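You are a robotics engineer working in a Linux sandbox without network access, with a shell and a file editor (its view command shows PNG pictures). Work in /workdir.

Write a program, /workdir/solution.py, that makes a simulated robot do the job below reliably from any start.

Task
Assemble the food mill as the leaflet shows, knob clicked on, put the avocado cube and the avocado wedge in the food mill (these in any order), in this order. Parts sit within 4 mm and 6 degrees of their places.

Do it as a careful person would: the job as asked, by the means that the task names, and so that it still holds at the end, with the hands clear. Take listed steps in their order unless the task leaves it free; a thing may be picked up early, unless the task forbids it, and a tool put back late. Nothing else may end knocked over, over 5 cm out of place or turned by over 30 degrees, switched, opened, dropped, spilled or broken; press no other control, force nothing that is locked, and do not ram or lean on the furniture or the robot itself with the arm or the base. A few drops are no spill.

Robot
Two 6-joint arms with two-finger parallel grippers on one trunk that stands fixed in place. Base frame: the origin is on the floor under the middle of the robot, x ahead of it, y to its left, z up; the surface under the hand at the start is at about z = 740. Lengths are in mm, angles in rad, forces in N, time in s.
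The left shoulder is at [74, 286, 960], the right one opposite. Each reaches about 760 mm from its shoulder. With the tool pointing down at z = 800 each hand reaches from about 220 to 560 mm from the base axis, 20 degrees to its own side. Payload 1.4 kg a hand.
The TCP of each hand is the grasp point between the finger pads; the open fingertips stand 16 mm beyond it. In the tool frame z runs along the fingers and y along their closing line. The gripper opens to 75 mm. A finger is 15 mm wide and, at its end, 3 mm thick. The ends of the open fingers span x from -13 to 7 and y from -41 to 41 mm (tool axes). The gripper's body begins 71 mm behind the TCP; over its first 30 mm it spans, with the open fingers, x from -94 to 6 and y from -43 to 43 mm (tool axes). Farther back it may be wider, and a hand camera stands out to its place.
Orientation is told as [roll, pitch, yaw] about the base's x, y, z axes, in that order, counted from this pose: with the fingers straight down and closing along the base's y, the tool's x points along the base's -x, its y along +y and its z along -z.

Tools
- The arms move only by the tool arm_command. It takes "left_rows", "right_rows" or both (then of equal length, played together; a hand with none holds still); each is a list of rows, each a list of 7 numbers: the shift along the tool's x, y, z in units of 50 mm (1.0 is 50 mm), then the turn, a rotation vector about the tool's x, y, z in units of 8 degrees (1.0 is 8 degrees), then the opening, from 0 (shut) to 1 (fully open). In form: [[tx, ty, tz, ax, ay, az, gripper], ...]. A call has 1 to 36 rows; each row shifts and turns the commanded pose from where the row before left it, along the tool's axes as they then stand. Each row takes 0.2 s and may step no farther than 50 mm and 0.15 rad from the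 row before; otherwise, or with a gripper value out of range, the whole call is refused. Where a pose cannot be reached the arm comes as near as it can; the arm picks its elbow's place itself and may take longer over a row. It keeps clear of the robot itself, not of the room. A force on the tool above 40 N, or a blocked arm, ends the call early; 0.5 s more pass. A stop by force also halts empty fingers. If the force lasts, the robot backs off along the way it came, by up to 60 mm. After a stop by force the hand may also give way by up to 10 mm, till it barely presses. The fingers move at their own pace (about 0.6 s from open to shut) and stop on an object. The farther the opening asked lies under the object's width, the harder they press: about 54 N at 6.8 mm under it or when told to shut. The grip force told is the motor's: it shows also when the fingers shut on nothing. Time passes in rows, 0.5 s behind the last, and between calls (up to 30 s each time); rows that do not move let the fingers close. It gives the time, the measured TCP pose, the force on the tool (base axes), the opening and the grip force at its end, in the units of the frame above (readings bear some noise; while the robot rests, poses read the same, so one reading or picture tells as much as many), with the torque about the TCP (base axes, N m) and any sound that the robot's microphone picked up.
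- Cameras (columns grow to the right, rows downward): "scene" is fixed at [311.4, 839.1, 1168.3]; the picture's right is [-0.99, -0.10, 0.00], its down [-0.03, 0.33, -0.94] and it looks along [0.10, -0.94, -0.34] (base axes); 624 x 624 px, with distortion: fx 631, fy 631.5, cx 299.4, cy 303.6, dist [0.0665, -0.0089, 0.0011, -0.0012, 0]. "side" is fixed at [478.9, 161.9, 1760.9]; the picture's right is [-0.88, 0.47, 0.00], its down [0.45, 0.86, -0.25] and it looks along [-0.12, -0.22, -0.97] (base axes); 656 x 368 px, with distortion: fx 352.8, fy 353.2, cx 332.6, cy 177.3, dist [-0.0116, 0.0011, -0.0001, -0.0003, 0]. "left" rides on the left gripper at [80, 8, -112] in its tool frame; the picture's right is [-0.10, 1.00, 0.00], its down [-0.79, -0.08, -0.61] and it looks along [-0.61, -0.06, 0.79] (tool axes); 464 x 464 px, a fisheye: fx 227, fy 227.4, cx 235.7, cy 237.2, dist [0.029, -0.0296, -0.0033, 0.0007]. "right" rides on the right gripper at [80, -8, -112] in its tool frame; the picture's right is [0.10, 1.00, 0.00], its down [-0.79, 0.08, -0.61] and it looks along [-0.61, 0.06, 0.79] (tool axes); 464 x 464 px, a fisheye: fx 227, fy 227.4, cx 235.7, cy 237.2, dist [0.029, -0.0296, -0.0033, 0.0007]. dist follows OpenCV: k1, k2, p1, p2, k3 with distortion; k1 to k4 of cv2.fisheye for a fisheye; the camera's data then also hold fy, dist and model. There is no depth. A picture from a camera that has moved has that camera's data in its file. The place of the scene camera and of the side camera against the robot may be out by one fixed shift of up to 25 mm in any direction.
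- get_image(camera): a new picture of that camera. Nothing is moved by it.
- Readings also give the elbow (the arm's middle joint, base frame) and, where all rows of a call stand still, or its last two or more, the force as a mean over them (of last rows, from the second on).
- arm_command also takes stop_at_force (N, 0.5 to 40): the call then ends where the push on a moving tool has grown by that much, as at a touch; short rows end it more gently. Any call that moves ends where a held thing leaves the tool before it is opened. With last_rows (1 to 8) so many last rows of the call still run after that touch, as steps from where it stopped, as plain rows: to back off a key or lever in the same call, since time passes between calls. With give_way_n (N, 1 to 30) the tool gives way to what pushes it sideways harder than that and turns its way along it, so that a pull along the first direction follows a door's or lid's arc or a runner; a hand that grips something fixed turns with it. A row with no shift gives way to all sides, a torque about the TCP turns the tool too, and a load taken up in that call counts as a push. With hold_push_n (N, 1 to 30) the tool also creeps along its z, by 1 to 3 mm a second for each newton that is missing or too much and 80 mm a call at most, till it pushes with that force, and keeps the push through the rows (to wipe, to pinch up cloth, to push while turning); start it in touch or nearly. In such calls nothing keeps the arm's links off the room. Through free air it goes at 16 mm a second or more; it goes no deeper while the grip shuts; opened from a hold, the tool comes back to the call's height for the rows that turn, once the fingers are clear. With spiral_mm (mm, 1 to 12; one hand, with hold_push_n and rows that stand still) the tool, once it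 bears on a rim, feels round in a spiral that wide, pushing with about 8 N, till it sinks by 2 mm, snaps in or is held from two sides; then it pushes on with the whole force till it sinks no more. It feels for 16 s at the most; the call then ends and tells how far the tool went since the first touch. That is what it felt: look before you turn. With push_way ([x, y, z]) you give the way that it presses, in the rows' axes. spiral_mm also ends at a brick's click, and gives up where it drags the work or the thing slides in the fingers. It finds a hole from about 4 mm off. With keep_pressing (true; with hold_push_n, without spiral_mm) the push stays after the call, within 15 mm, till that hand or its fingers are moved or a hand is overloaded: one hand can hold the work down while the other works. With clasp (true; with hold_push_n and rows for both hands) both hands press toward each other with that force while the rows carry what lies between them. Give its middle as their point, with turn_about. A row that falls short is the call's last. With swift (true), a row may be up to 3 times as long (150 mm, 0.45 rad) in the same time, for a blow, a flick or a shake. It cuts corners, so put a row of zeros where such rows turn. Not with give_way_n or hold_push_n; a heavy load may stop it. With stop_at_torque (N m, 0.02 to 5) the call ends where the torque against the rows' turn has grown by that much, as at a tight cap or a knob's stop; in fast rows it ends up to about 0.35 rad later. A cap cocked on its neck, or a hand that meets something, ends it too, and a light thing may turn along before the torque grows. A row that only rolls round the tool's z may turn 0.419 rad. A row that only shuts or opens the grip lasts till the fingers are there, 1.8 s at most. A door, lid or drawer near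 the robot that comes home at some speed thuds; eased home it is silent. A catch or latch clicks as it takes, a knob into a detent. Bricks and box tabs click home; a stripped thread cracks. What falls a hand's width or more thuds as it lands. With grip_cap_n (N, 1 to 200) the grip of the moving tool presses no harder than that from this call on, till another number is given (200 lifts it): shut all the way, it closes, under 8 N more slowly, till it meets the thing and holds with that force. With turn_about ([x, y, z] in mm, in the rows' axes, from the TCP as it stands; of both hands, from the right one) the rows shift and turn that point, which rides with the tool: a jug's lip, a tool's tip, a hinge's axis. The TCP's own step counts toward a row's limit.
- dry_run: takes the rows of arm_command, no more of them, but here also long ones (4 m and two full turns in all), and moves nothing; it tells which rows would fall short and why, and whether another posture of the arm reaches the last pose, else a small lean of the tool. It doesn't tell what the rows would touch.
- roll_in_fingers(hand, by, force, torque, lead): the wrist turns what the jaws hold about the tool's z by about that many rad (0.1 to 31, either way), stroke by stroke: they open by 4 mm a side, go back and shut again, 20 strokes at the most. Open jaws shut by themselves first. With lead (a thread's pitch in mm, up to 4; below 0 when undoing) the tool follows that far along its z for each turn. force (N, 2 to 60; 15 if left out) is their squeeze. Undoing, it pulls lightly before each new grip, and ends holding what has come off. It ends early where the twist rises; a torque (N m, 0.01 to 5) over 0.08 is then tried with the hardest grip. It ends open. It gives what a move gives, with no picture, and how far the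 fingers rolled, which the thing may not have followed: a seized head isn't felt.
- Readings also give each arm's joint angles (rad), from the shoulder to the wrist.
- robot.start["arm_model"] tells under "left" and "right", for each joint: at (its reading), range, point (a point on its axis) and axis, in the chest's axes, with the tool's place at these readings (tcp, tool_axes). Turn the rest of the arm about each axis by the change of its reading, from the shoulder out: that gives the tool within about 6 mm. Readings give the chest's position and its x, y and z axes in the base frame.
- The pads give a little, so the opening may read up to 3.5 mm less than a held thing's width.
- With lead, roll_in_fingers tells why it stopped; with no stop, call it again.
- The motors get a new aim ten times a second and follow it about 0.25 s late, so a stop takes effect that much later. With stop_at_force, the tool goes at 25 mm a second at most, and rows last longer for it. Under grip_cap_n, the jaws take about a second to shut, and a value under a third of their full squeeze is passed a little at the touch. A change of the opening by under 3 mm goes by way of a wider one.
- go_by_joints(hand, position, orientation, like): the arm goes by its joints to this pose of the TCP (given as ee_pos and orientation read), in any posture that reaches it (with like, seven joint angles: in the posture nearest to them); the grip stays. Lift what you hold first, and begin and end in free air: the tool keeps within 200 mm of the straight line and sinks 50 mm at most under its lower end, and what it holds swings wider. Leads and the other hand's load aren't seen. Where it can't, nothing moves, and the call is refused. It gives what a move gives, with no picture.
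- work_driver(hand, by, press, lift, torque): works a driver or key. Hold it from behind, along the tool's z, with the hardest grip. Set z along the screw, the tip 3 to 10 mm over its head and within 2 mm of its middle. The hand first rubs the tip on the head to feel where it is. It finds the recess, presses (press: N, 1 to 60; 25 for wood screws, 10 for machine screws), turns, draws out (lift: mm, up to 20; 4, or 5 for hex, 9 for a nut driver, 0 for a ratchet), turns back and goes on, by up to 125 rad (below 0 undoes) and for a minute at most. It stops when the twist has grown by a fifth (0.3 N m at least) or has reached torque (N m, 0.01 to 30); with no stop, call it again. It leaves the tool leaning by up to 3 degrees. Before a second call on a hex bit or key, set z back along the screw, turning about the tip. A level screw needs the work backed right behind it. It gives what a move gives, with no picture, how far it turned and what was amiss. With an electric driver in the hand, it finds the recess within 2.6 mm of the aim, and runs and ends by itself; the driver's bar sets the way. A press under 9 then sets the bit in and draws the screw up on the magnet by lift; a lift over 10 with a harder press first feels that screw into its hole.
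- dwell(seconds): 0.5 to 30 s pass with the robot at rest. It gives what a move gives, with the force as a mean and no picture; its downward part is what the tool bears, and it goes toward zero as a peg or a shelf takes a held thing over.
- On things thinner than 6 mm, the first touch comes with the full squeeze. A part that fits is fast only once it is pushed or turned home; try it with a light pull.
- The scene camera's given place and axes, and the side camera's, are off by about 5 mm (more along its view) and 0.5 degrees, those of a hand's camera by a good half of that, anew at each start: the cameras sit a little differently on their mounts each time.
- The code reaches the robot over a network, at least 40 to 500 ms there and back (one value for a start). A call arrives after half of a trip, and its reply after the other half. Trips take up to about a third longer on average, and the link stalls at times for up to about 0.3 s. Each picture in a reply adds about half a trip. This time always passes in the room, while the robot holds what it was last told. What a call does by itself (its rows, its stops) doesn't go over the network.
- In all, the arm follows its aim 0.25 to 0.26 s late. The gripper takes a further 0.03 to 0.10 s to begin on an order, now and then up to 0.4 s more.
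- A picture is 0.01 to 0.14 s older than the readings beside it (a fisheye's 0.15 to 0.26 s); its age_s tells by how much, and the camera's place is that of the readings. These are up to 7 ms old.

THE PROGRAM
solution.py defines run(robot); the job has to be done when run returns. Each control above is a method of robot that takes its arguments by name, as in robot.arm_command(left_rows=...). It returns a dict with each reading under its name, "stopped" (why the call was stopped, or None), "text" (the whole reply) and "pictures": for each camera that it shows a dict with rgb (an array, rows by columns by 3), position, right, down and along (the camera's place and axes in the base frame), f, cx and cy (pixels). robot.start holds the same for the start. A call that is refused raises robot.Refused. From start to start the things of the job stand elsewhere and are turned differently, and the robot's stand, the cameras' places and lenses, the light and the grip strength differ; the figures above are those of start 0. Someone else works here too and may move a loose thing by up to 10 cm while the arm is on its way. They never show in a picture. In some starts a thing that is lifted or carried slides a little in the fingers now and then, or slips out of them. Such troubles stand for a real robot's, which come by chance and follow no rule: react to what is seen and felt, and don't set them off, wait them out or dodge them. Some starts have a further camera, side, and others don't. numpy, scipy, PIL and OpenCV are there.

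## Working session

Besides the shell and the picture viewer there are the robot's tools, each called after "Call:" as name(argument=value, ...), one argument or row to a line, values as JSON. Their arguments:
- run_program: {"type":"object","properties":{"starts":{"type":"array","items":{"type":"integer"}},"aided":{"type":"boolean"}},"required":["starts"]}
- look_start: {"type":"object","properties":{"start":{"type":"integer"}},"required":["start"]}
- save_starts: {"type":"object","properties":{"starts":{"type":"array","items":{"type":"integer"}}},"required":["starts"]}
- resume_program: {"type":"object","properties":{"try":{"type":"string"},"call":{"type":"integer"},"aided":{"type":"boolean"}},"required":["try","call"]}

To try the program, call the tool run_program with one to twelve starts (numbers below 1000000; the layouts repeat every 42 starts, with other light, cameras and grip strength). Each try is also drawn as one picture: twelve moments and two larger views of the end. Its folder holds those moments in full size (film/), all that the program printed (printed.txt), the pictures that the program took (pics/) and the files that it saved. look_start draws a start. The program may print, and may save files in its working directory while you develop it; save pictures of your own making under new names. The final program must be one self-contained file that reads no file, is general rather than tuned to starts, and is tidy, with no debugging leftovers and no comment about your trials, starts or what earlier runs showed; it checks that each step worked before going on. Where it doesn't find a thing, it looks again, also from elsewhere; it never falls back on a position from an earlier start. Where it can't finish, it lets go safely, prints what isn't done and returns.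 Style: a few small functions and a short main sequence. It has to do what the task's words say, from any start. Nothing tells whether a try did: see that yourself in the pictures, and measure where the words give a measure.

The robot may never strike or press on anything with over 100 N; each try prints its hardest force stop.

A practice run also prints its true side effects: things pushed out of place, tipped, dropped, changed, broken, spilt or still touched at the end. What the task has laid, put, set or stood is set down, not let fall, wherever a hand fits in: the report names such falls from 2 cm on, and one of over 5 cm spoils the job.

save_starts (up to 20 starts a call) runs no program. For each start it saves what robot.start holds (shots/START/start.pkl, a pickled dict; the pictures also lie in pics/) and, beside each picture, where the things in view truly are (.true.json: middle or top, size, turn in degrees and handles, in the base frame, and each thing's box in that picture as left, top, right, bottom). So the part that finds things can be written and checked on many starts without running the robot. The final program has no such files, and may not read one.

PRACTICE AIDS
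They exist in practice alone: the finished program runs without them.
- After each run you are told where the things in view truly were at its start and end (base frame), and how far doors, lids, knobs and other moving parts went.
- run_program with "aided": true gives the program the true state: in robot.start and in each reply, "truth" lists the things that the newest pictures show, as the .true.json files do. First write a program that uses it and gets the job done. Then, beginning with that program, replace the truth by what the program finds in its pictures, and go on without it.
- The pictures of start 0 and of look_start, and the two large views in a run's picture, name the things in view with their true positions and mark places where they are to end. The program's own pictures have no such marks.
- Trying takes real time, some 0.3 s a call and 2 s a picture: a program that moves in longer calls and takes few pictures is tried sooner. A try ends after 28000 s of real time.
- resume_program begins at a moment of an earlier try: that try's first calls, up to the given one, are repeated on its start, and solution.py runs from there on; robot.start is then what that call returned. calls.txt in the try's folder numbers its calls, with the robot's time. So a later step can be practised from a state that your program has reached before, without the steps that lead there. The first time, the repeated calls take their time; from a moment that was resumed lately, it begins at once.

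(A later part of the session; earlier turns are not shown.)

View /workdir/v/a.png

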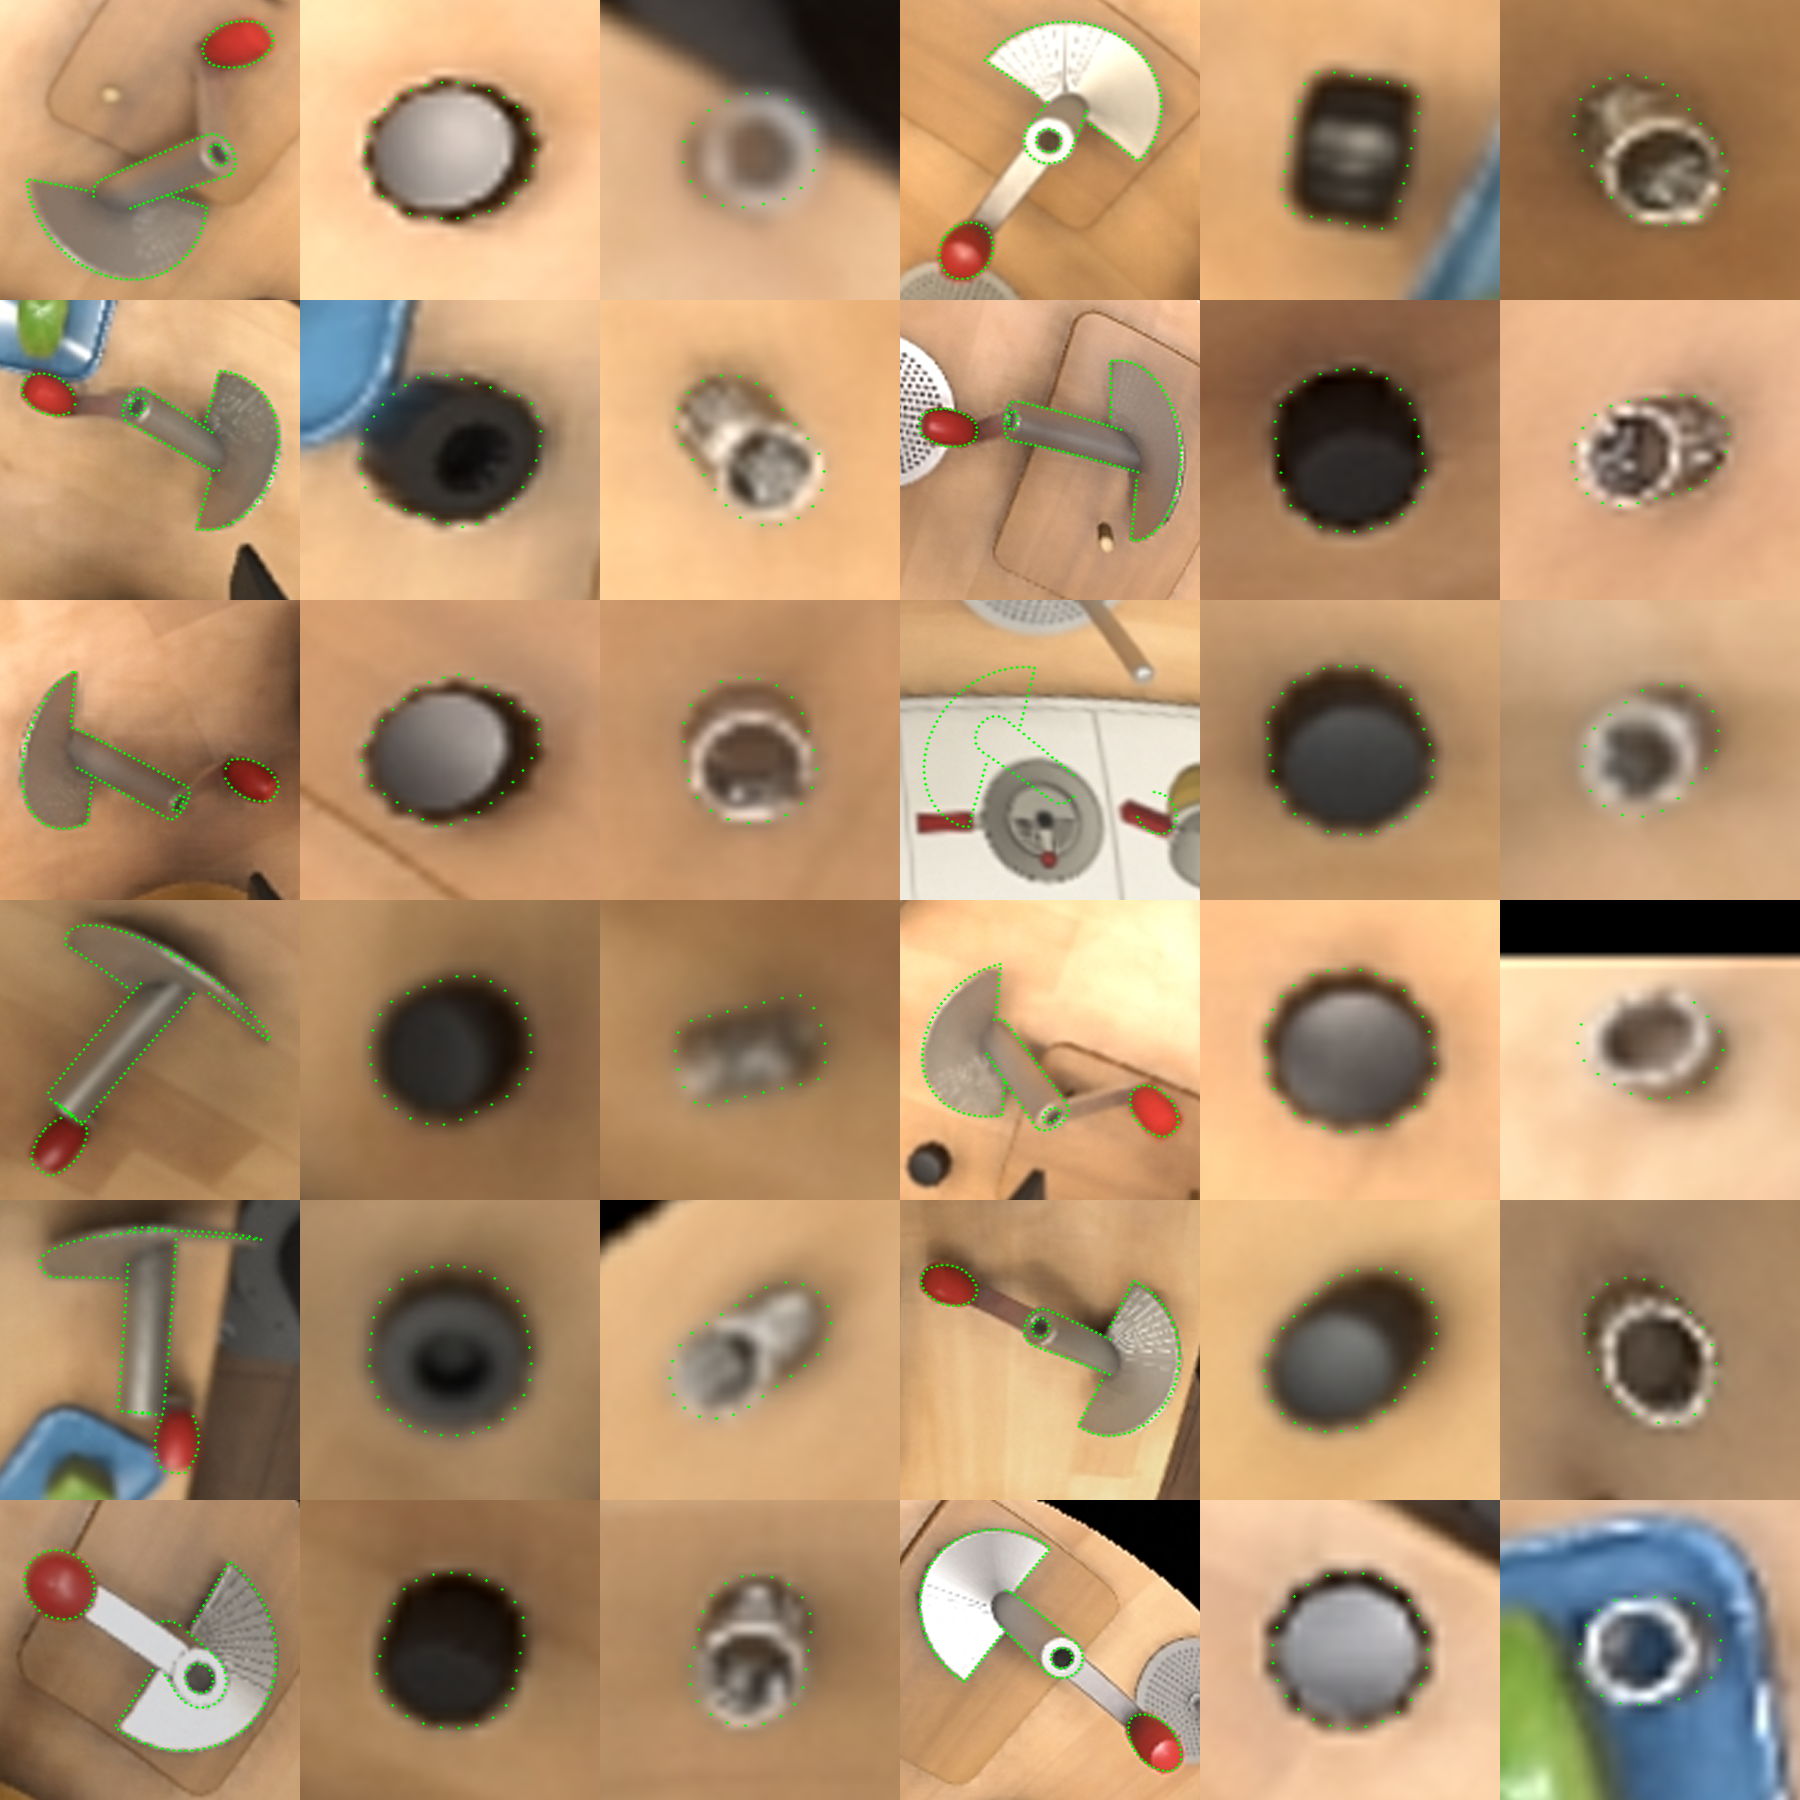

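```bash
cd /workdir; ls; ls src runs; wc -l src/*.py; cat build.py
```

```text
G.pkl
__pycache__
ba.py
build.py
cam.py
dev.py
geo.py
lib.py
offl.py
pics
rec.py
runs
sheet.py
shots
solution.py
src
start0
t1.py
t10.py
t11.py
t12.py
t2.py
t3.py
t4.py
t5.py
t6.py
t7.py
t8.py
t9.py
tab.py
v
x1.py
x2.py
x3.py
runs:
004_start2
005_start2
006_start4
007_start2
008_start126
008_start47
008_start50
008_start51
008_start58
008_start59
008_start65
008_start67
008_start69
008_start73
008_start77
008_start86
009_start2
009_start4
010_start0
010_start2

src:
a_base.py
b_edges.py
c_hand.py
d_map.py
e_things.py
f_search.py
h_arm.py
  204 src/a_base.py
  139 src/b_edges.py
   39 src/c_hand.py
  135 src/d_map.py
   60 src/e_things.py
  110 src/f_search.py
   46 src/h_arm.py
  733 total
import glob,sys
s='\n\n'.join(open(f).read().rstrip()+'\n' for f in sorted(glob.glob('/workdir/src/*.py')))
for f in sys.argv[1:]: s+='\n\n'+open(f).read()
open('/workdir/solution.py','w').write(s);print(len(s.splitlines()),'lines')
```

```bash
cd /workdir; cat src/a_base.py src/b_edges.py
```

```text
import cv2
import numpy as np
from scipy import ndimage
from scipy.optimize import least_squares
from scipy.spatial import cKDTree
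from scipy.spatial.transform import Rotation

TABLE = 740.0
UP = np.array([0.0, 0.0, 1.0])


class Trouble(Exception):
    """A step that did not work out."""


# ---------------------------------------------------------------- poses (4 x 4 matrices, mm)

def pose(at=(0, 0, 0), turn=np.eye(3)):
    at = np.asarray(at, float)
    out = np.zeros(np.broadcast_shapes(at.shape[:-1], turn.shape[:-2]) + (4, 4))
    out[..., :3, :3], out[..., :3, 3], out[..., 3, 3] = turn, at, 1
    return out


def spin(axis, angle):
    """Turn about the axis 'x', 'y' or 'z'."""
    i, j = {'x': (1, 2), 'y': (2, 0), 'z': (0, 1)}[axis]
    out = np.tile(np.eye(4), np.shape(angle) + (1, 1))
    out[..., i, i] = out[..., j, j] = np.cos(angle)
    out[..., j, i], out[..., i, j] = np.sin(angle), -np.sin(angle)
    return out


def nudge(six):
    """Pose from a shift in mm and a rotation vector in degrees."""
    six = np.asarray(six, float)
    turn = Rotation.from_rotvec(six[..., 3:].reshape(-1, 3), degrees=True).as_matrix()
    return pose(six[..., :3], turn.reshape(six.shape[:-1] + (3, 3)))


def six(frame):
    """Shift in mm and rotation vector in degrees of a pose."""
    turn = Rotation.from_matrix(frame[..., :3, :3].reshape(-1, 3, 3)).as_rotvec(degrees=True)
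    return np.concatenate([frame[..., :3, 3], turn.reshape(frame.shape[:-2] + (3,))], -1)


def about(point, frame):
    """The same move, made about another point."""
    return pose(point) @ frame @ pose(-np.asarray(point))


def apply(frame, points):
    return points @ np.swapaxes(frame[..., :3, :3], -1, -2) + frame[..., None, :3, 3]


def unit(vector):
    return vector / (norm(vector, axis=-1, keepdims=True) + 1e-12)


def wrap(angle):
    return (angle + np.pi) % (2 * np.pi) - np.pi


def azimuth(vector):
    return np.arctan2(vector[..., 1], vector[..., 0])


def pointing(at, heading, pitch=0.0):
    """Tool pose: fingers down, then tipped by pitch toward heading; the camera trails behind."""
    return pose(at) @ spin('z', heading) @ spin('y', np.pi - np.asarray(pitch))


def grid(*axes):
    return np.stack(np.meshgrid(*axes, indexing='ij'), -1).reshape(-1, len(axes))


def rising(value, low, high):
    return np.clip((value - low) / (high - low), 0, 1)


inv, norm = np.linalg.inv, np.linalg.norm

# ---------------------------------------------------------------- arm kinematics

UPPER_ARM, FOREARM, FOREARM_BEND, WRIST = 264.0, 252.24, 0.2402, 74.0
HAND = np.array([44.0, 0.0, 166.3])
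JOINT_RANGE = np.array([[-2.583, -1.536, 0.035, -1.536, 0.035, -2.059],
                        [3.019, 2.059, 3.054, 1.536, 3.107, 2.059]])


def links(side, q):
    """Frames at shoulder, elbow, forearm's end, wrist and TCP. side is 1 (right) or -1 (left)."""
    q = np.moveaxis(q, -1, 0)
    shoulder = pose([60, -300 * side, 960]) @ spin('z', side * q[0]) @ pose([20, 0, 0])
    elbow = shoulder @ spin('y', q[1]) @ pose(UPPER_ARM * UP)
    end = elbow @ spin('y', q[2] - FOREARM_BEND) @ pose(FOREARM * UP)
    wrist = end @ spin('y', q[3] + FOREARM_BEND) @ pose(WRIST * UP)
    tcp = wrist @ spin('x', side * (q[4] - np.pi / 2)) @ spin('z', side * q[5]) @ pose(HAND)
    return shoulder, elbow, end, wrist, tcp


def forward(side, q):
    return links(side, q)[-1]


def inverse(side, tcp):
    """Joint angles for a TCP pose, elbow up; nan where it is out of reach."""
    wrist = tcp[..., :3, 3] - tcp[..., :3, :3] @ HAND - [60, -300 * side, 960]
    swing = azimuth(wrist)
    local = spin('z', -swing) @ tcp
    slope = np.arctan2(local[..., 0, 2], local[..., 2, 2]) % (2 * np.pi)
    lean = -np.arcsin(np.clip(local[..., 1, 2], -1, 1))
    roll = np.arctan2(local[..., 1, 0], local[..., 1, 1])
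    out = np.hypot(wrist[..., 0], wrist[..., 1]) - 20 - WRIST * np.sin(slope)
    up = wrist[..., 2] - WRIST * np.cos(slope)
    cosine = (out ** 2 + up ** 2 - UPPER_ARM ** 2 - FOREARM ** 2) / (2 * UPPER_ARM * FOREARM)
    bend = np.arccos(np.where(np.abs(cosine) < 1, cosine, np.nan))
    lift = np.arctan2(out, up) - np.arctan2(FOREARM * np.sin(bend), UPPER_ARM + FOREARM * cosine)
    elbow = bend + FOREARM_BEND
    return np.stack([side * swing, lift, elbow, slope - lift - elbow, side * lean + np.pi / 2, side * roll], -1)


# ---------------------------------------------------------------- pictures

def picture_frame(picture):
    axes = np.array([picture['right'], picture['down'], picture['along']]).T
    return pose(picture['position'], Rotation.from_matrix(axes).as_matrix())


class View:
    """A hand camera's picture with the joint readings q, their error, and the camera's pose."""

    def __init__(self, picture, arm):
        self.arm, self.width, self.rgb, self.play = arm, arm.width, picture['rgb'], 1.5
        self.q = inverse(arm.side, picture_frame(picture) @ inv(arm.stated))
        self.correct(arm.offset)
        self.focal = np.array([picture['f'], picture['fy']])
        self.centre = np.array([picture['cx'], picture['cy']])
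        self.lens = np.r_[np.asarray(picture['dist'])[::-1], 1.0]
        self.clear = np.ones(self.rgb.shape[:2], np.uint8)

    def camera(self, error):
        return forward(self.arm.side, self.q + error) @ self.arm.mount

    def correct(self, error):
        self.error, self.frame = error, self.camera(error)
        self.eye, self.tool = self.frame[:3, 3], self.frame @ inv(self.arm.mount)

    def project(self, points):
        local = (points - self.eye) @ self.frame[:3, :3]
        side = np.hypot(local[..., 0], local[..., 1]) + 1e-9
        angle = np.minimum(np.arctan2(side, local[..., 2]), 1.3)
        return local[..., :2] * (angle * np.polyval(self.lens, angle ** 2) / side)[..., None] * self.focal + self.centre

    def lab(self, pixels):
        rgb = sample(self.rgb, pixels).astype(np.float32) / 255
        return cv2.cvtColor(rgb.reshape(1, -1, 3), cv2.COLOR_RGB2Lab).reshape(rgb.shape)

    def rays(self, pixels):
        """Directions of these pixels in the camera's axes."""
        flat = (pixels - self.centre) / self.focal
        angle = radius = norm(flat, axis=-1, keepdims=True)
        for _ in range(8):
            angle = np.minimum(radius / np.polyval(self.lens, angle ** 2), 1.3)
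        return np.concatenate([unit(flat) * np.sin(angle), np.cos(angle)], -1)


def sample(image, pixels, blend=cv2.INTER_LINEAR):
    """Values of a picture at any array of pixel places; 0 outside."""
    flat = pixels.reshape(-1, 2).astype(np.float32)
    table = np.pad(flat, ((0, 512 - len(flat) % 512), (0, 0))).reshape(-1, 512, 2)
    values = cv2.remap(image, table, None, blend)
    return values.reshape(table.size // 2, -1)[:len(flat)].reshape(pixels.shape[:-1] + image.shape[2:])


def tones(view):
    """Redness, yellowness and lightness of each pixel, as logarithms."""
    red, green, blue = np.log(cv2.GaussianBlur(view.rgb.astype(np.float32), (0, 0), 0.6) + 6).transpose(2, 0, 1)
    return np.dstack([red - green, green - blue, (red + green + blue) / 3])


def wood_tone(views):
    """The counter's tones in one camera's pictures; all colours are judged against them."""
    seen = np.vstack([tones(view)[::4, ::4].reshape(-1, 3) for view in views])
    return np.median(seen[(np.abs(seen - [0.27, 0.4, 5.2]) < [0.13, 0.2, 0.5]).all(1)], 0)


WOOD, RED, GREEN, YELLOW, BLUE, GREY, BLACK, EDGE = range(8)


def colours(view):
    """How surely each pixel has each colour, or lies on an edge."""
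    tone = (tones(view) - view.arm.wood).astype(np.float32)
    red, yellow, light = tone.transpose(2, 0, 1)
    black = rising(light, -0.55, -0.85) * rising(red, 0.25, 0.1)
    slope = norm(np.dstack([cv2.Sobel(tone, -1, 1, 0), cv2.Sobel(tone, -1, 0, 1)]), axis=2)
    return np.dstack([
        rising(np.abs(red), 0.2, 0.12) * rising(yellow, -0.2, -0.1) * rising(yellow, 0.32, 0.2) * rising(light, -0.7, -0.5),
        rising(red, 0.3, 0.5) * rising(yellow, 0.05, -0.1) * rising(yellow, -0.6, -0.5),
        rising(red, -0.2, -0.32) * rising(yellow, -0.05, 0.1),
        rising(yellow, 0.15, 0.3) * rising(np.abs(red + 0.05), 0.25, 0.18) * rising(light, -0.8, -0.6),
        rising(red + yellow, -0.85, -1.05),
        rising(red + yellow, -0.1, -0.3) * rising(red + yellow, -1.0, -0.8) * (1 - black),
        black, rising(slope, 0.08, 0.5)])
# ---------------------------------------------------------------- shapes, and fitting them to pictures

LIGHTER, LESS_RED, LESS_GREEN, ANY_EDGE = np.array([[1.0, 0, 0], [0, -1, 0], [0, 0.6, -0.8], [0, 0, 0]])


def along(line, step):
    """Evenly spaced points on a line given by its corners."""
    line = np.asarray(line, float)
    run = np.r_[0, np.cumsum(norm(np.diff(line, axis=0), axis=1))]
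    marks = np.union1d(np.linspace(0, run[-1], int(run[-1] / step) + 2), run if len(line) < 12 else [])
    return np.stack([np.interp(marks, run, column) for column in line.T], -1)


def ring(radius, z, count=64):
    angle = np.linspace(0, 2 * np.pi, count + 1)
    return np.stack([radius * np.cos(angle), radius * np.sin(angle), z + 0 * angle], -1)


def lathe(*profile, step=2.0):
    """Points on a turned body, from (radius, z) pairs."""
    return np.vstack([ring(r, z, max(int(6.3 * r / step), int(48 / step))) for r, z in along(profile, step)])


def rounded(length, width, corner, z):
    """Outline of a rectangle with round corners."""
    circle = ring(corner, z, 32)[:-1]
    line = circle + np.repeat([[1, 1, 0], [-1, 1, 0], [-1, -1, 0], [1, -1, 0]], 8, 0) * (np.array([length, width, 0]) / 2 - corner)
    return np.vstack([line, line[:1]])


def block(low, high, corner=0.0, step=2.0):
    """Points on a box with round edges."""
    points = grid(*[np.linspace(a, b, int((b - a) / step) + 2) for a, b in zip(low, high)])
    points = points[(np.isclose(points, low) | np.isclose(points, high)).any(1)]
    core = np.clip(points, np.add(low, corner), np.subtract(high, corner))
    return core + corner * unit(points - core)


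class Shape:
    """Pieces (surface points, colour, edge) and lines (corners, edge). A convex piece has an edge:
    the colour step (Lab) across its outline."""

    def __init__(self, pieces, lines=()):
        self.pieces, self.lines = pieces, list(lines)
        self.skin = np.vstack([points for points, _, _ in pieces])
        self.middle = (self.skin.min(0) + self.skin.max(0)) / 2
        self.size = norm(self.skin - self.middle, axis=1).max()

    def outline(self, view, frame, spacing=1.5):
        """Points on the edges that a view could show, their directions, and their colour steps."""
        lines, eye = list(self.lines), apply(inv(frame), view.eye[None])[0]
        for points, _, edge in self.pieces:
            if edge is not None:
                local = (points - eye) @ np.linalg.svd((points[::7].mean(0) - eye)[None])[2].T
                corners = cv2.convexHull((1000 * local[:, 1:] / local[:, :1]).astype(np.float32), returnPoints=False)[:, 0]
                line = points[np.r_[corners, corners[0]]]
                pixels = view.project(apply(frame, line)).astype(np.float32)
                lines.append((line if cv2.contourArea(pixels, True) > 0 else line[::-1], edge))
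        found = []
        for line, edge in lines:
            run = np.r_[0, np.cumsum(norm(np.diff(view.project(apply(frame, line)), axis=0), axis=1))]
            marks = np.arange(spacing / 2, run[-1], spacing)
            before, after = (np.stack([np.interp(marks + d, run, column) for column in line.T], -1) for d in (-0.3, 0.3))
            found.append(np.hstack([(before + after) / 2, unit(after - before), np.tile(edge, (len(marks), 1))]))
        return np.vstack(found)


def depth_picture(view, points):
    """For each pixel, how far it is to the nearest of these surface points."""
    depth = np.full(view.clear.shape, 1e4, np.float32)
    pixels = np.round(view.project(points)).astype(int)
    inside = ((pixels >= 0) & (pixels < depth.shape[::-1])).all(1)
    np.minimum.at(depth, (pixels[inside, 1], pixels[inside, 0]), norm(points[inside] - view.eye, axis=1).astype(np.float32))
    return cv2.dilate(cv2.erode(depth, np.ones((5, 5))), np.ones((7, 7)))


def visible(view, points, depth):
    pixels = view.project(points)
    return (sample(view.clear, pixels) > 0) & (sample(depth, pixels, cv2.INTER_NEAREST) > norm(points - view.eye, axis=-1) - 5)


def edge_profiles(view, frame, outline, offsets):
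    """Pixels and normals of an outline, and the edge strength at these offsets along the normals."""
    points, directions, edges = np.hsplit(outline, 3)
    pixels = view.project(apply(frame, points))
    way = unit(view.project(apply(frame, points + 0.1 * directions)) - pixels)
    normals = np.stack([way[..., 1], -way[..., 0]], -1)
    places = pixels[..., None, :] + offsets[:, None] * normals[..., None, :]
    change = view.lab(places + 0.8 * normals[..., None, :]) - view.lab(places - 0.8 * normals[..., None, :])
    signed = np.maximum(np.sum(change * edges[:, None], -1), 0)
    return pixels, normals, np.where(edges.any(1)[:, None], signed, norm(change * [0.7, 1, 1], axis=-1))


def nearest_edges(view, frame, outline, reach):
    """The edge in the picture that goes with each point of an outline, its normal, and a weight."""
    offsets = np.arange(-reach - 0.5, reach + 0.75, 0.5)
    pixels, normals, strength = edge_profiles(view, frame, outline, offsets)
    strength = ndimage.gaussian_filter(strength, (0.7, 0.7))
    left, middle, right = strength[:, :-2], strength[:, 1:-1], strength[:, 2:]
    merit = middle / (middle + 8) * np.exp(-0.5 * (offsets[1:-1] / reach) ** 2) * ((middle >= left) & (middle >= right))
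    best = np.arange(len(pixels)), merit.argmax(1)
    bend = np.maximum(2 * middle[best] - left[best] - right[best], 1e-3)
    offset = offsets[1:-1][best[1]] + np.clip(0.25 * (right[best] - left[best]) / bend, -0.25, 0.25)
    weight = (merit[best] > 0) * middle[best] ** 2 / (middle[best] ** 2 + 9)
    return pixels + offset[:, None] * normals, normals, weight


def fit(shapes, views, place, spread, reaches=(4, 3, 2, 1.5), others=np.zeros((0, 3))):
    """Move shapes onto the edges in the views. place(x, i, j) is the pose of shape i in view j for the
    numbers x, which start at 0 and are trusted within spread; others are points that may hide edges.
    Gives x, and for each shape and view how many outline points lie on edges and how many there are."""
    spread = np.asarray(spread, float) + 1e-4
    x, steps = np.zeros(len(spread)), np.vstack([np.zeros(len(spread)), 0.01 * np.eye(len(spread))])
    for reach in reaches:
        found = []
        for j, view in enumerate(views):
            frames = [place(x + steps, i, j) for i in range(len(shapes))]
            depth = depth_picture(view, np.vstack([others] + [apply(f[0], s.skin) for s, f in zip(shapes, frames)]))
            for i, (shape, frame) in enumerate(zip(shapes, frames)):
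                outline = shape.outline(view, frame[0])
                outline = outline[visible(view, apply(frame[0], outline[:, :3]), depth)]
                if len(outline):
                    edges, normals, weight = nearest_edges(view, frame[0], outline, reach)
                    misses = np.sum((view.project(apply(frame, outline[:, :3])) - edges) * normals, -1)
                    found.append(np.vstack([0 * weight + i * len(views) + j, weight, misses[0], 100 * (misses[1:] - misses[0])]))
        found = np.hstack(found + [np.zeros((3 + len(x), 0))])
        (slot, weight, miss), slope, change = found[:3], found[3:], np.zeros(len(x))
        for width in (reach, reach / 2, reach / 3, reach / 4):
            trust = weight / (1 + ((miss + change @ slope) / width) ** 2) ** 2
            change = -np.linalg.solve(slope * trust @ slope.T + np.diag(spread ** -2.0), slope @ (trust * miss) + x / spread ** 2)
        x = x + change
    counts = [np.bincount(slot.astype(int), w, len(shapes) * len(views)) for w in (weight * (np.abs(miss + change @ slope) < 0.8), None)]
    return x, *np.reshape(counts, (2, len(shapes), len(views)))


def edge_score(view, frames, outline, reach=1.0):
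    """How well an outline lies on edges at each of these poses."""
    strength = edge_profiles(view, frames, outline, np.array([-reach, 0, reach]))[2].max(-1)
    return np.mean(strength / (strength + 8), -1)
```

```bash
cd /workdir; cat src/c_hand.py src/d_map.py src/e_things.py
```

```text
# ---------------------------------------------------------------- the hand's shape, in the tool frame

FINGER = np.array([  # z, x of the back, thickness; the front is at x = 7
    [15, -6, 2.5], [8, -12.5, 3.5], [0, -20, 5], [-10, -28, 6.6], [-16, -33, 8.6], [-26, -43, 12.9],
    [-34, -53, 16.2], [-42, -66, 19.5], [-50, -85, 22], [-54, -94, 23], [-70, -94, 24]])
FINGER_EDGE = np.array([  # the open finger's outline as the hand's own camera sees it
    [7, 57.0, -42], [7, 53.7, -34], [7, 49.95, -25], [7, 46.1, -16], [7, 44.15, -10], [7, 42.45, 0], [7, 41.0, 8],
    [7, 39.8, 14.4], [7, 37.5, 14.4], [-4.3, 37.5, 14.4], [-6.4, 37.5, 12], [-13.8, 37.5, 4], [-19.7, 37.5, -4],
    [-25.9, 37.5, -14], [-33.7, 37.5, -26]])
OPEN_FINGERS = Shape([(FINGER_EDGE, BLACK, None)], [(FINGER_EDGE[::-1], LIGHTER), (FINGER_EDGE * [1, -1, 1], LIGHTER)])


def hand_solids(width):
    """Convex pieces: slices of both fingers, then the slide, the body and the wrist."""
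    cuts = [grid([back, 7], [width / 2, width / 2 + thick], [z]) for z, back, thick in FINGER]
    slices = [np.vstack(pair) * [1, side, 1] for pair in zip(cuts, cuts[1:]) for side in (1, -1)]
    return slices + [grid([-92, 7], [-width / 2 - 24, width / 2 + 24], [-72, -62]), grid([-94, 6], [-45, 45], [-100, -70]),
                     np.vstack([ring(31, -95, 16), ring(31, -200, 16)]) - [HAND[0], 0, 0]]


def mask_hands(view, *hands):
    """Mark the black corners of a view, and these hands (pose, opening), as not usable."""
    hidden = np.ones(view.clear.shape, np.uint8)
    cv2.circle(hidden, tuple(view.centre.astype(int)), 240, 0, -1)
    for tool, width in hands:
        for solid in hand_solids(width):
            hull = cv2.convexHull(view.project(apply(tool, solid)).astype(np.float32))
            cv2.fillConvexPoly(hidden, np.round(hull).astype(np.int32), 1)
    view.clear = 1 - cv2.dilate(hidden, np.ones((4, 4)), borderValue=1, borderType=cv2.BORDER_CONSTANT)


def find_mount(views):
    """The camera's true pose on the hand, from where the open fingers show in these views."""
    stated, first = views[0].arm.stated, views[0]
    tries = stated @ nudge(grid(*[np.arange(-7.5, 8, 1.5)] * 2, np.arange(-12, 13, 1.5), [0], [0], [0]))
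    outline = OPEN_FINGERS.outline(first, first.tool, 6)
    rough = tries[edge_score(first, first.frame @ inv(tries), outline).argmax()]
    x = fit([OPEN_FINGERS], views, lambda x, i, j: views[j].frame @ inv(rough @ nudge(x)), [3, 3, 3, 0.1, 0.1, 0.1])[0]
    return rough @ nudge(x)
# ---------------------------------------------------------------- self-calibration from matched features

PLAY = np.radians([0.2, 0.15, 0.15, 0.2, 0.3, 0.25])
WORK_AREA = np.array([[150, -520], [760, 520]])


def counter_grid(step, z=TABLE):
    x, y = (np.arange(low, high, step) for low, high in WORK_AREA.T)
    return grid(x, y, [z]).reshape(len(x), len(y), 3)


def add_features(view):
    grey = cv2.cvtColor(view.rgb, cv2.COLOR_RGB2GRAY)
    sift = cv2.SIFT_create(contrastThreshold=0.012, edgeThreshold=8, enable_precise_upscale=True)
    keys, codes = sift.detectAndCompute(grey, cv2.erode(view.clear, np.ones((9, 9))))
    small = [i for i, key in enumerate(keys) if key.size < 9]
    view.spots = view.rays(np.array([keys[i].pt for i in small]).reshape(-1, 2))
    view.codes = np.sqrt(codes[small] / codes[small].sum(1, keepdims=True)) if small else np.zeros((0, 128))


def add_grain(view):
    """The counter's wood grain as seen from straight above, and where a whole patch of it shows."""
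    places = counter_grid(1.5)
    pixels = view.project(places)
    light = np.log(sample(view.rgb.astype(np.float32).sum(2), pixels) + 10)
    steep = norm(places - view.eye, axis=-1) < 1.8 * (view.eye[2] - TABLE)
    wood = (sample(colours(view)[..., WOOD] * view.clear, pixels) > 0.3) & steep
    view.grain = cv2.GaussianBlur(light, (0, 0), 1.2) - cv2.GaussianBlur(light, (0, 0), 4)
    view.grain_clear = ndimage.minimum_filter(wood, 37, mode='constant')
    view.grain_frame = view.frame


def grain_rays(view, cells):
    return unit(apply(inv(view.grain_frame), np.c_[WORK_AREA[0] + 1.5 * cells, np.full(len(cells), TABLE)]))


def match_grain(a, b):
    """Rays of the patches of counter that two views share."""
    found = []
    for row, column in 16 * np.argwhere((a.grain_clear & b.grain_clear)[::16, ::16]):
        if min(row, column, len(a.grain) - row - 1, len(a.grain[0]) - column - 1) < 24:
            continue
        score = cv2.matchTemplate(b.grain[row - 24:row + 25, column - 24:column + 25],
                                  a.grain[row - 14:row + 15, column - 14:column + 15], cv2.TM_CCOEFF_NORMED)
        r, c = np.unravel_index(score.argmax(), score.shape)
        if score[r, c] > 0.65 and 0 < r < 20 and 0 < c < 20:
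            slope = np.array([score[r + 1, c] - score[r - 1, c], score[r, c + 1] - score[r, c - 1]]) / 2
            bend = 2 * score[r, c] - np.array([score[r + 1, c] + score[r - 1, c], score[r, c + 1] + score[r, c - 1]])
            if bend.min() > 0.02:
                found.append([row, column, *(slope / bend + [row + r - 10, column + c - 10])])
    found = np.reshape(found, (-1, 4))
    return grain_rays(a, found[:, :2]), grain_rays(b, found[:, 2:])


def match_features(a, b, limit):
    """Rays of the features that two views share."""
    if min(len(a.codes), len(b.codes)) < 3:
        return np.zeros((0, 3)), np.zeros((0, 3))
    likeness = a.codes @ b.codes.T
    best, rows = likeness.argmax(1), np.arange(len(likeness))
    second, first = np.partition(likeness, -2, axis=1)[:, -2:].T
    good = (likeness.argmax(0)[best] == rows) & (1 - first < 0.56 * (1 - second))
    good &= np.abs(skew(a.frame, a.spots, b.frame, b.spots[best])) < limit
    return a.spots[good], b.spots[best[good]]


def turned(frames, rays):
    return (frames[..., :3, :3] @ rays[..., None])[..., 0]


def skew(frames_a, rays_a, frames_b, rays_b):
    """How far (px) two rays are from meeting."""
    b, base = turned(frames_b, rays_b), frames_b[..., :3, 3] - frames_a[..., :3, 3]
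    cross_a, cross_b = np.cross(base, turned(frames_a, rays_a)), np.cross(base, b)
    return 227 * np.sum(cross_a * b, -1) / np.sqrt(np.sum(cross_a ** 2 + cross_b ** 2, -1) + 1)


def land(frames, rays, z=TABLE):
    """Where rays meet a level plane."""
    eye, way = frames[..., :3, 3], turned(frames, rays)
    return eye + way * (z - eye[..., 2:]) / way[..., 2:]


def apart_on_counter(frames_a, rays_a, frames_b, rays_b):
    gap = (land(frames_a, rays_a) - land(frames_b, rays_b))[..., :2] * [0.7, 0.4]
    return gap.reshape(gap.shape[:-2] + (-1,))


class Atlas:
    """All pictures so far. What they share tells how far each joint is from its reading."""

    def __init__(self):
        self.views, self.ties = [], []

    def add(self, view, limit):
        add_features(view)
        gaps = [norm(old.eye - view.eye) for old in self.views]
        unlike = [gap + 200 * norm(old.frame[:3, :3] - view.frame[:3, :3]) for old, gap in zip(self.views, gaps)]
        for i in [i for i in np.argsort(unlike) if gaps[i] > 30][:8]:
            self.ties.append((i, len(self.views), skew, *match_features(self.views[i], view, limit)))
        self.views.append(view)

    def anchor(self, first=0):
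        """Tie the views from first on to the counter's plane by its grain."""
        for view in self.views[first:]:
            add_grain(view)
        self.ties += [(i, j, apart_on_counter, *match_grain(self.views[i], self.views[j]))
                      for i, j, measure, _, _ in self.ties if j >= first and measure is skew]

    def adjust(self, widths, first=0):
        """Solve for the joint errors of the views from first on; widths (px) damp false matches."""
        ties = [tie for tie in self.ties if tie[1] >= first and len(tie[3])]
        free, steps = self.views[first:], np.vstack([np.zeros(6), 1e-4 * np.eye(6)])
        for width in widths:
            stiff, pull = self.expectation(free, first == 0)
            frames = {k: self.views[k].camera(self.views[k].error + steps)[:, None] for tie in ties for k in tie[:2]}
            for i, j, measure, rays_i, rays_j in ties:
                a, b = frames[i], frames[j]
                miss = measure(a[0], rays_i, b[0], rays_j)
                slope = 1e4 * (np.vstack([measure(a[1:], rays_i, b[0], rays_j), measure(a[0], rays_i, b[1:], rays_j)]) - miss)
                slots = (6 * (np.array([[i], [j]]) - first) + np.arange(6)).ravel()
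                slope, slots = slope[slots >= 0], slots[slots >= 0]
                trust = 4 / (1 + (miss / width) ** 2) ** 2 / max(1, width ** 2)
                stiff[np.ix_(slots, slots)] += slope * trust @ slope.T
                pull[slots] += slope @ (trust * miss)
            for view, change in zip(free, np.linalg.solve(stiff, pull).reshape(-1, 6)):
                view.correct(view.error - change)

    @staticmethod
    def expectation(views, learn):
        """Joint errors lie near each arm's offsets, or near each other while those are being learnt."""
        same = np.array([[a.arm is b.arm for b in views] for a in views])
        cover = np.kron(np.eye(len(views)), np.diag(PLAY ** 2)) + learn * np.kron(same, np.radians(3) ** 2 * np.eye(6))
        stiff = inv(cover)
        return stiff, stiff @ np.ravel([view.error - (not learn) * view.arm.offset for view in views])
# ---------------------------------------------------------------- the things (origin under the middle, z up)

class Thing(Shape):
    """A shape with a name and a pose. Its first piece is the one that stands out most in pictures."""

    def __init__(self, name, pieces, lines=(), lies=()):
        super().__init__(pieces, [(line, ANY_EDGE) for line in lines])
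        self.name, self.lies, self.frame = name, lies, None
        terms = [(points, colour) for points, colour, _ in pieces if colour is not None]
        terms += [(np.vstack([along(line, 2) for line in lines]), EDGE)] if len(lines) else []
        marks, rng, skin = [], np.random.default_rng(0), cKDTree(self.skin)
        for points, colour in terms:
            halo = points + 8 * unit(points - points.mean(0))
            halo = halo[np.argsort(-skin.query(halo)[0])[:len(halo) // 2]]
            marks += [np.c_[rng.choice(spots, 48), np.full((48, 2), [colour, sign])] for spots, sign in ((points, 1), (halo, -0.7 * (colour != WOOD)))]
        self.marks = np.stack(marks, 1).reshape(-1, 5)

    @property
    def centre(self):
        return apply(self.frame, self.middle[None])[0]


def blade(radius, angle):
    return np.stack([radius * np.cos(angle), radius * np.sin(angle), 1 + 17.7 * (angle / np.pi - 0.5)], -1)


def chunk(length, taper):
    """A piece of avocado: widest at the top, and thinner toward its ends."""
    x, y, z = block([-10.75, -length / 2, 0], [10.75, length / 2, 23.3], 4).T
    end, flare = taper * (2 * y / length) ** 2, 0.88 + z / 95
    return np.stack([x * (1 - end) * flare, y * (1 if taper else flare), z + end * (10.5 - 1.3 * z)], -1)


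POST_TOP, TUBE_TOP, RIM, SEAT = 106.0, 70.5, 68.0, 4.0
ON_SIDE, ANY_WAY = [90], range(5, 125, 5)
HALF_TURN = np.linspace(0.5, 1.5, 64) * np.pi
CRANK_GRIP = lathe(*[(9.7 - 4.4 * s * s, 83.5 + 13.5 * s) for s in np.linspace(-1, 1, 13)]) + [48.6, 0, 0]

BASIN = Thing('basin', [(lathe((42, 0), (58, 18), (68, 44), (71, 66)), YELLOW, None), (lathe((50, 66), (66, 70)), GREY, None)],
              [ring(72.5, 72), ring(67, 72)])
HOPPER = Thing('hopper', [(block([90, -11.5, 54], [152, 11.5, 68], 3), RED, LESS_RED), (block([74, -8, 60], [90, 8, 64]), None, None),
                          (lathe((40, SEAT), (45.6, SEAT), (46, 18), (71.6, RIM), (76, RIM)), None, None),
                          (lathe((62, 40), (76, 40), (76, 36), (60, 36), (48, 18), (48, 0)), None, None)],
               [ring(76, RIM), ring(71.6, RIM), ring(40, SEAT)])
DISC = Thing('disc', [(lathe((0, 2), (44.5, 2)), GREY, None), (lathe((3.5, 8), (3.5, POST_TOP), (0, POST_TOP)), None, ANY_EDGE),
                      (lathe((7, 0), (7, 5)), None, None)], [ring(44.5, 2)], ANY_WAY)
PADDLE = Thing('paddle', [(CRANK_GRIP, RED, LESS_RED), (lathe((8.8, 0), (8.8, TUBE_TOP), (4.4, TUBE_TOP)), GREY, ANY_EDGE),
                          (blade(*grid(np.arange(9, 42.5, 1.5), HALF_TURN).T), GREY, None),
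                          (block([9, -6, 66], [54, 6, 70]), GREY, None)],
               [np.vstack([blade(12, HALF_TURN[:1]), blade(42, HALF_TURN), blade(12, HALF_TURN[-1:])]), ring(4.4, TUBE_TOP)], ANY_WAY)
SPRING = Thing('spring', [(lathe((7.2, 0), (7.2, 20)), GREY, ANY_EDGE), (lathe((6, 0), (6, 20)), EDGE, None)], [], ON_SIDE)
KNOB = Thing('knob', [(lathe((5, 0), (9.5, 0), (11.4, 1.9), (11.4, 16.1), (9.5, 18), (0, 18)), BLACK, LIGHTER)], [], ON_SIDE)
CUBE = Thing('avocado cube', [(chunk(28, 0), GREEN, LESS_GREEN)])
WEDGE = Thing('avocado wedge', [(chunk(47, 0.4), GREEN, LESS_GREEN)])
DISH = Thing('dish', [(along(rounded(116, 60, 14, 5), 2), BLUE, None), (along(rounded(122, 66, 17, 9), 2), None, None),
                      (block([-55, -27, 3], [55, 27, 4]), None, None)], [rounded(126, 70, 19, 9)])
BOARD = Thing('board', [(along(rounded(150, 100, 10, 12), 2), EDGE, None), (block([-74, -49, 11], [74, 49, 12]), WOOD, None),
                        (lathe((3.5, 12), (3.5, 34)) - [28, 0, 0], EDGE, None), (lathe((3.5, 12), (3.5, 22)) + [52, -28, 0], EDGE, None)],
              [rounded(150, 100, 10, 12)])
THINGS = [BASIN, HOPPER, DISH, BOARD, DISC, PADDLE, WEDGE, CUBE, KNOB, SPRING]
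```

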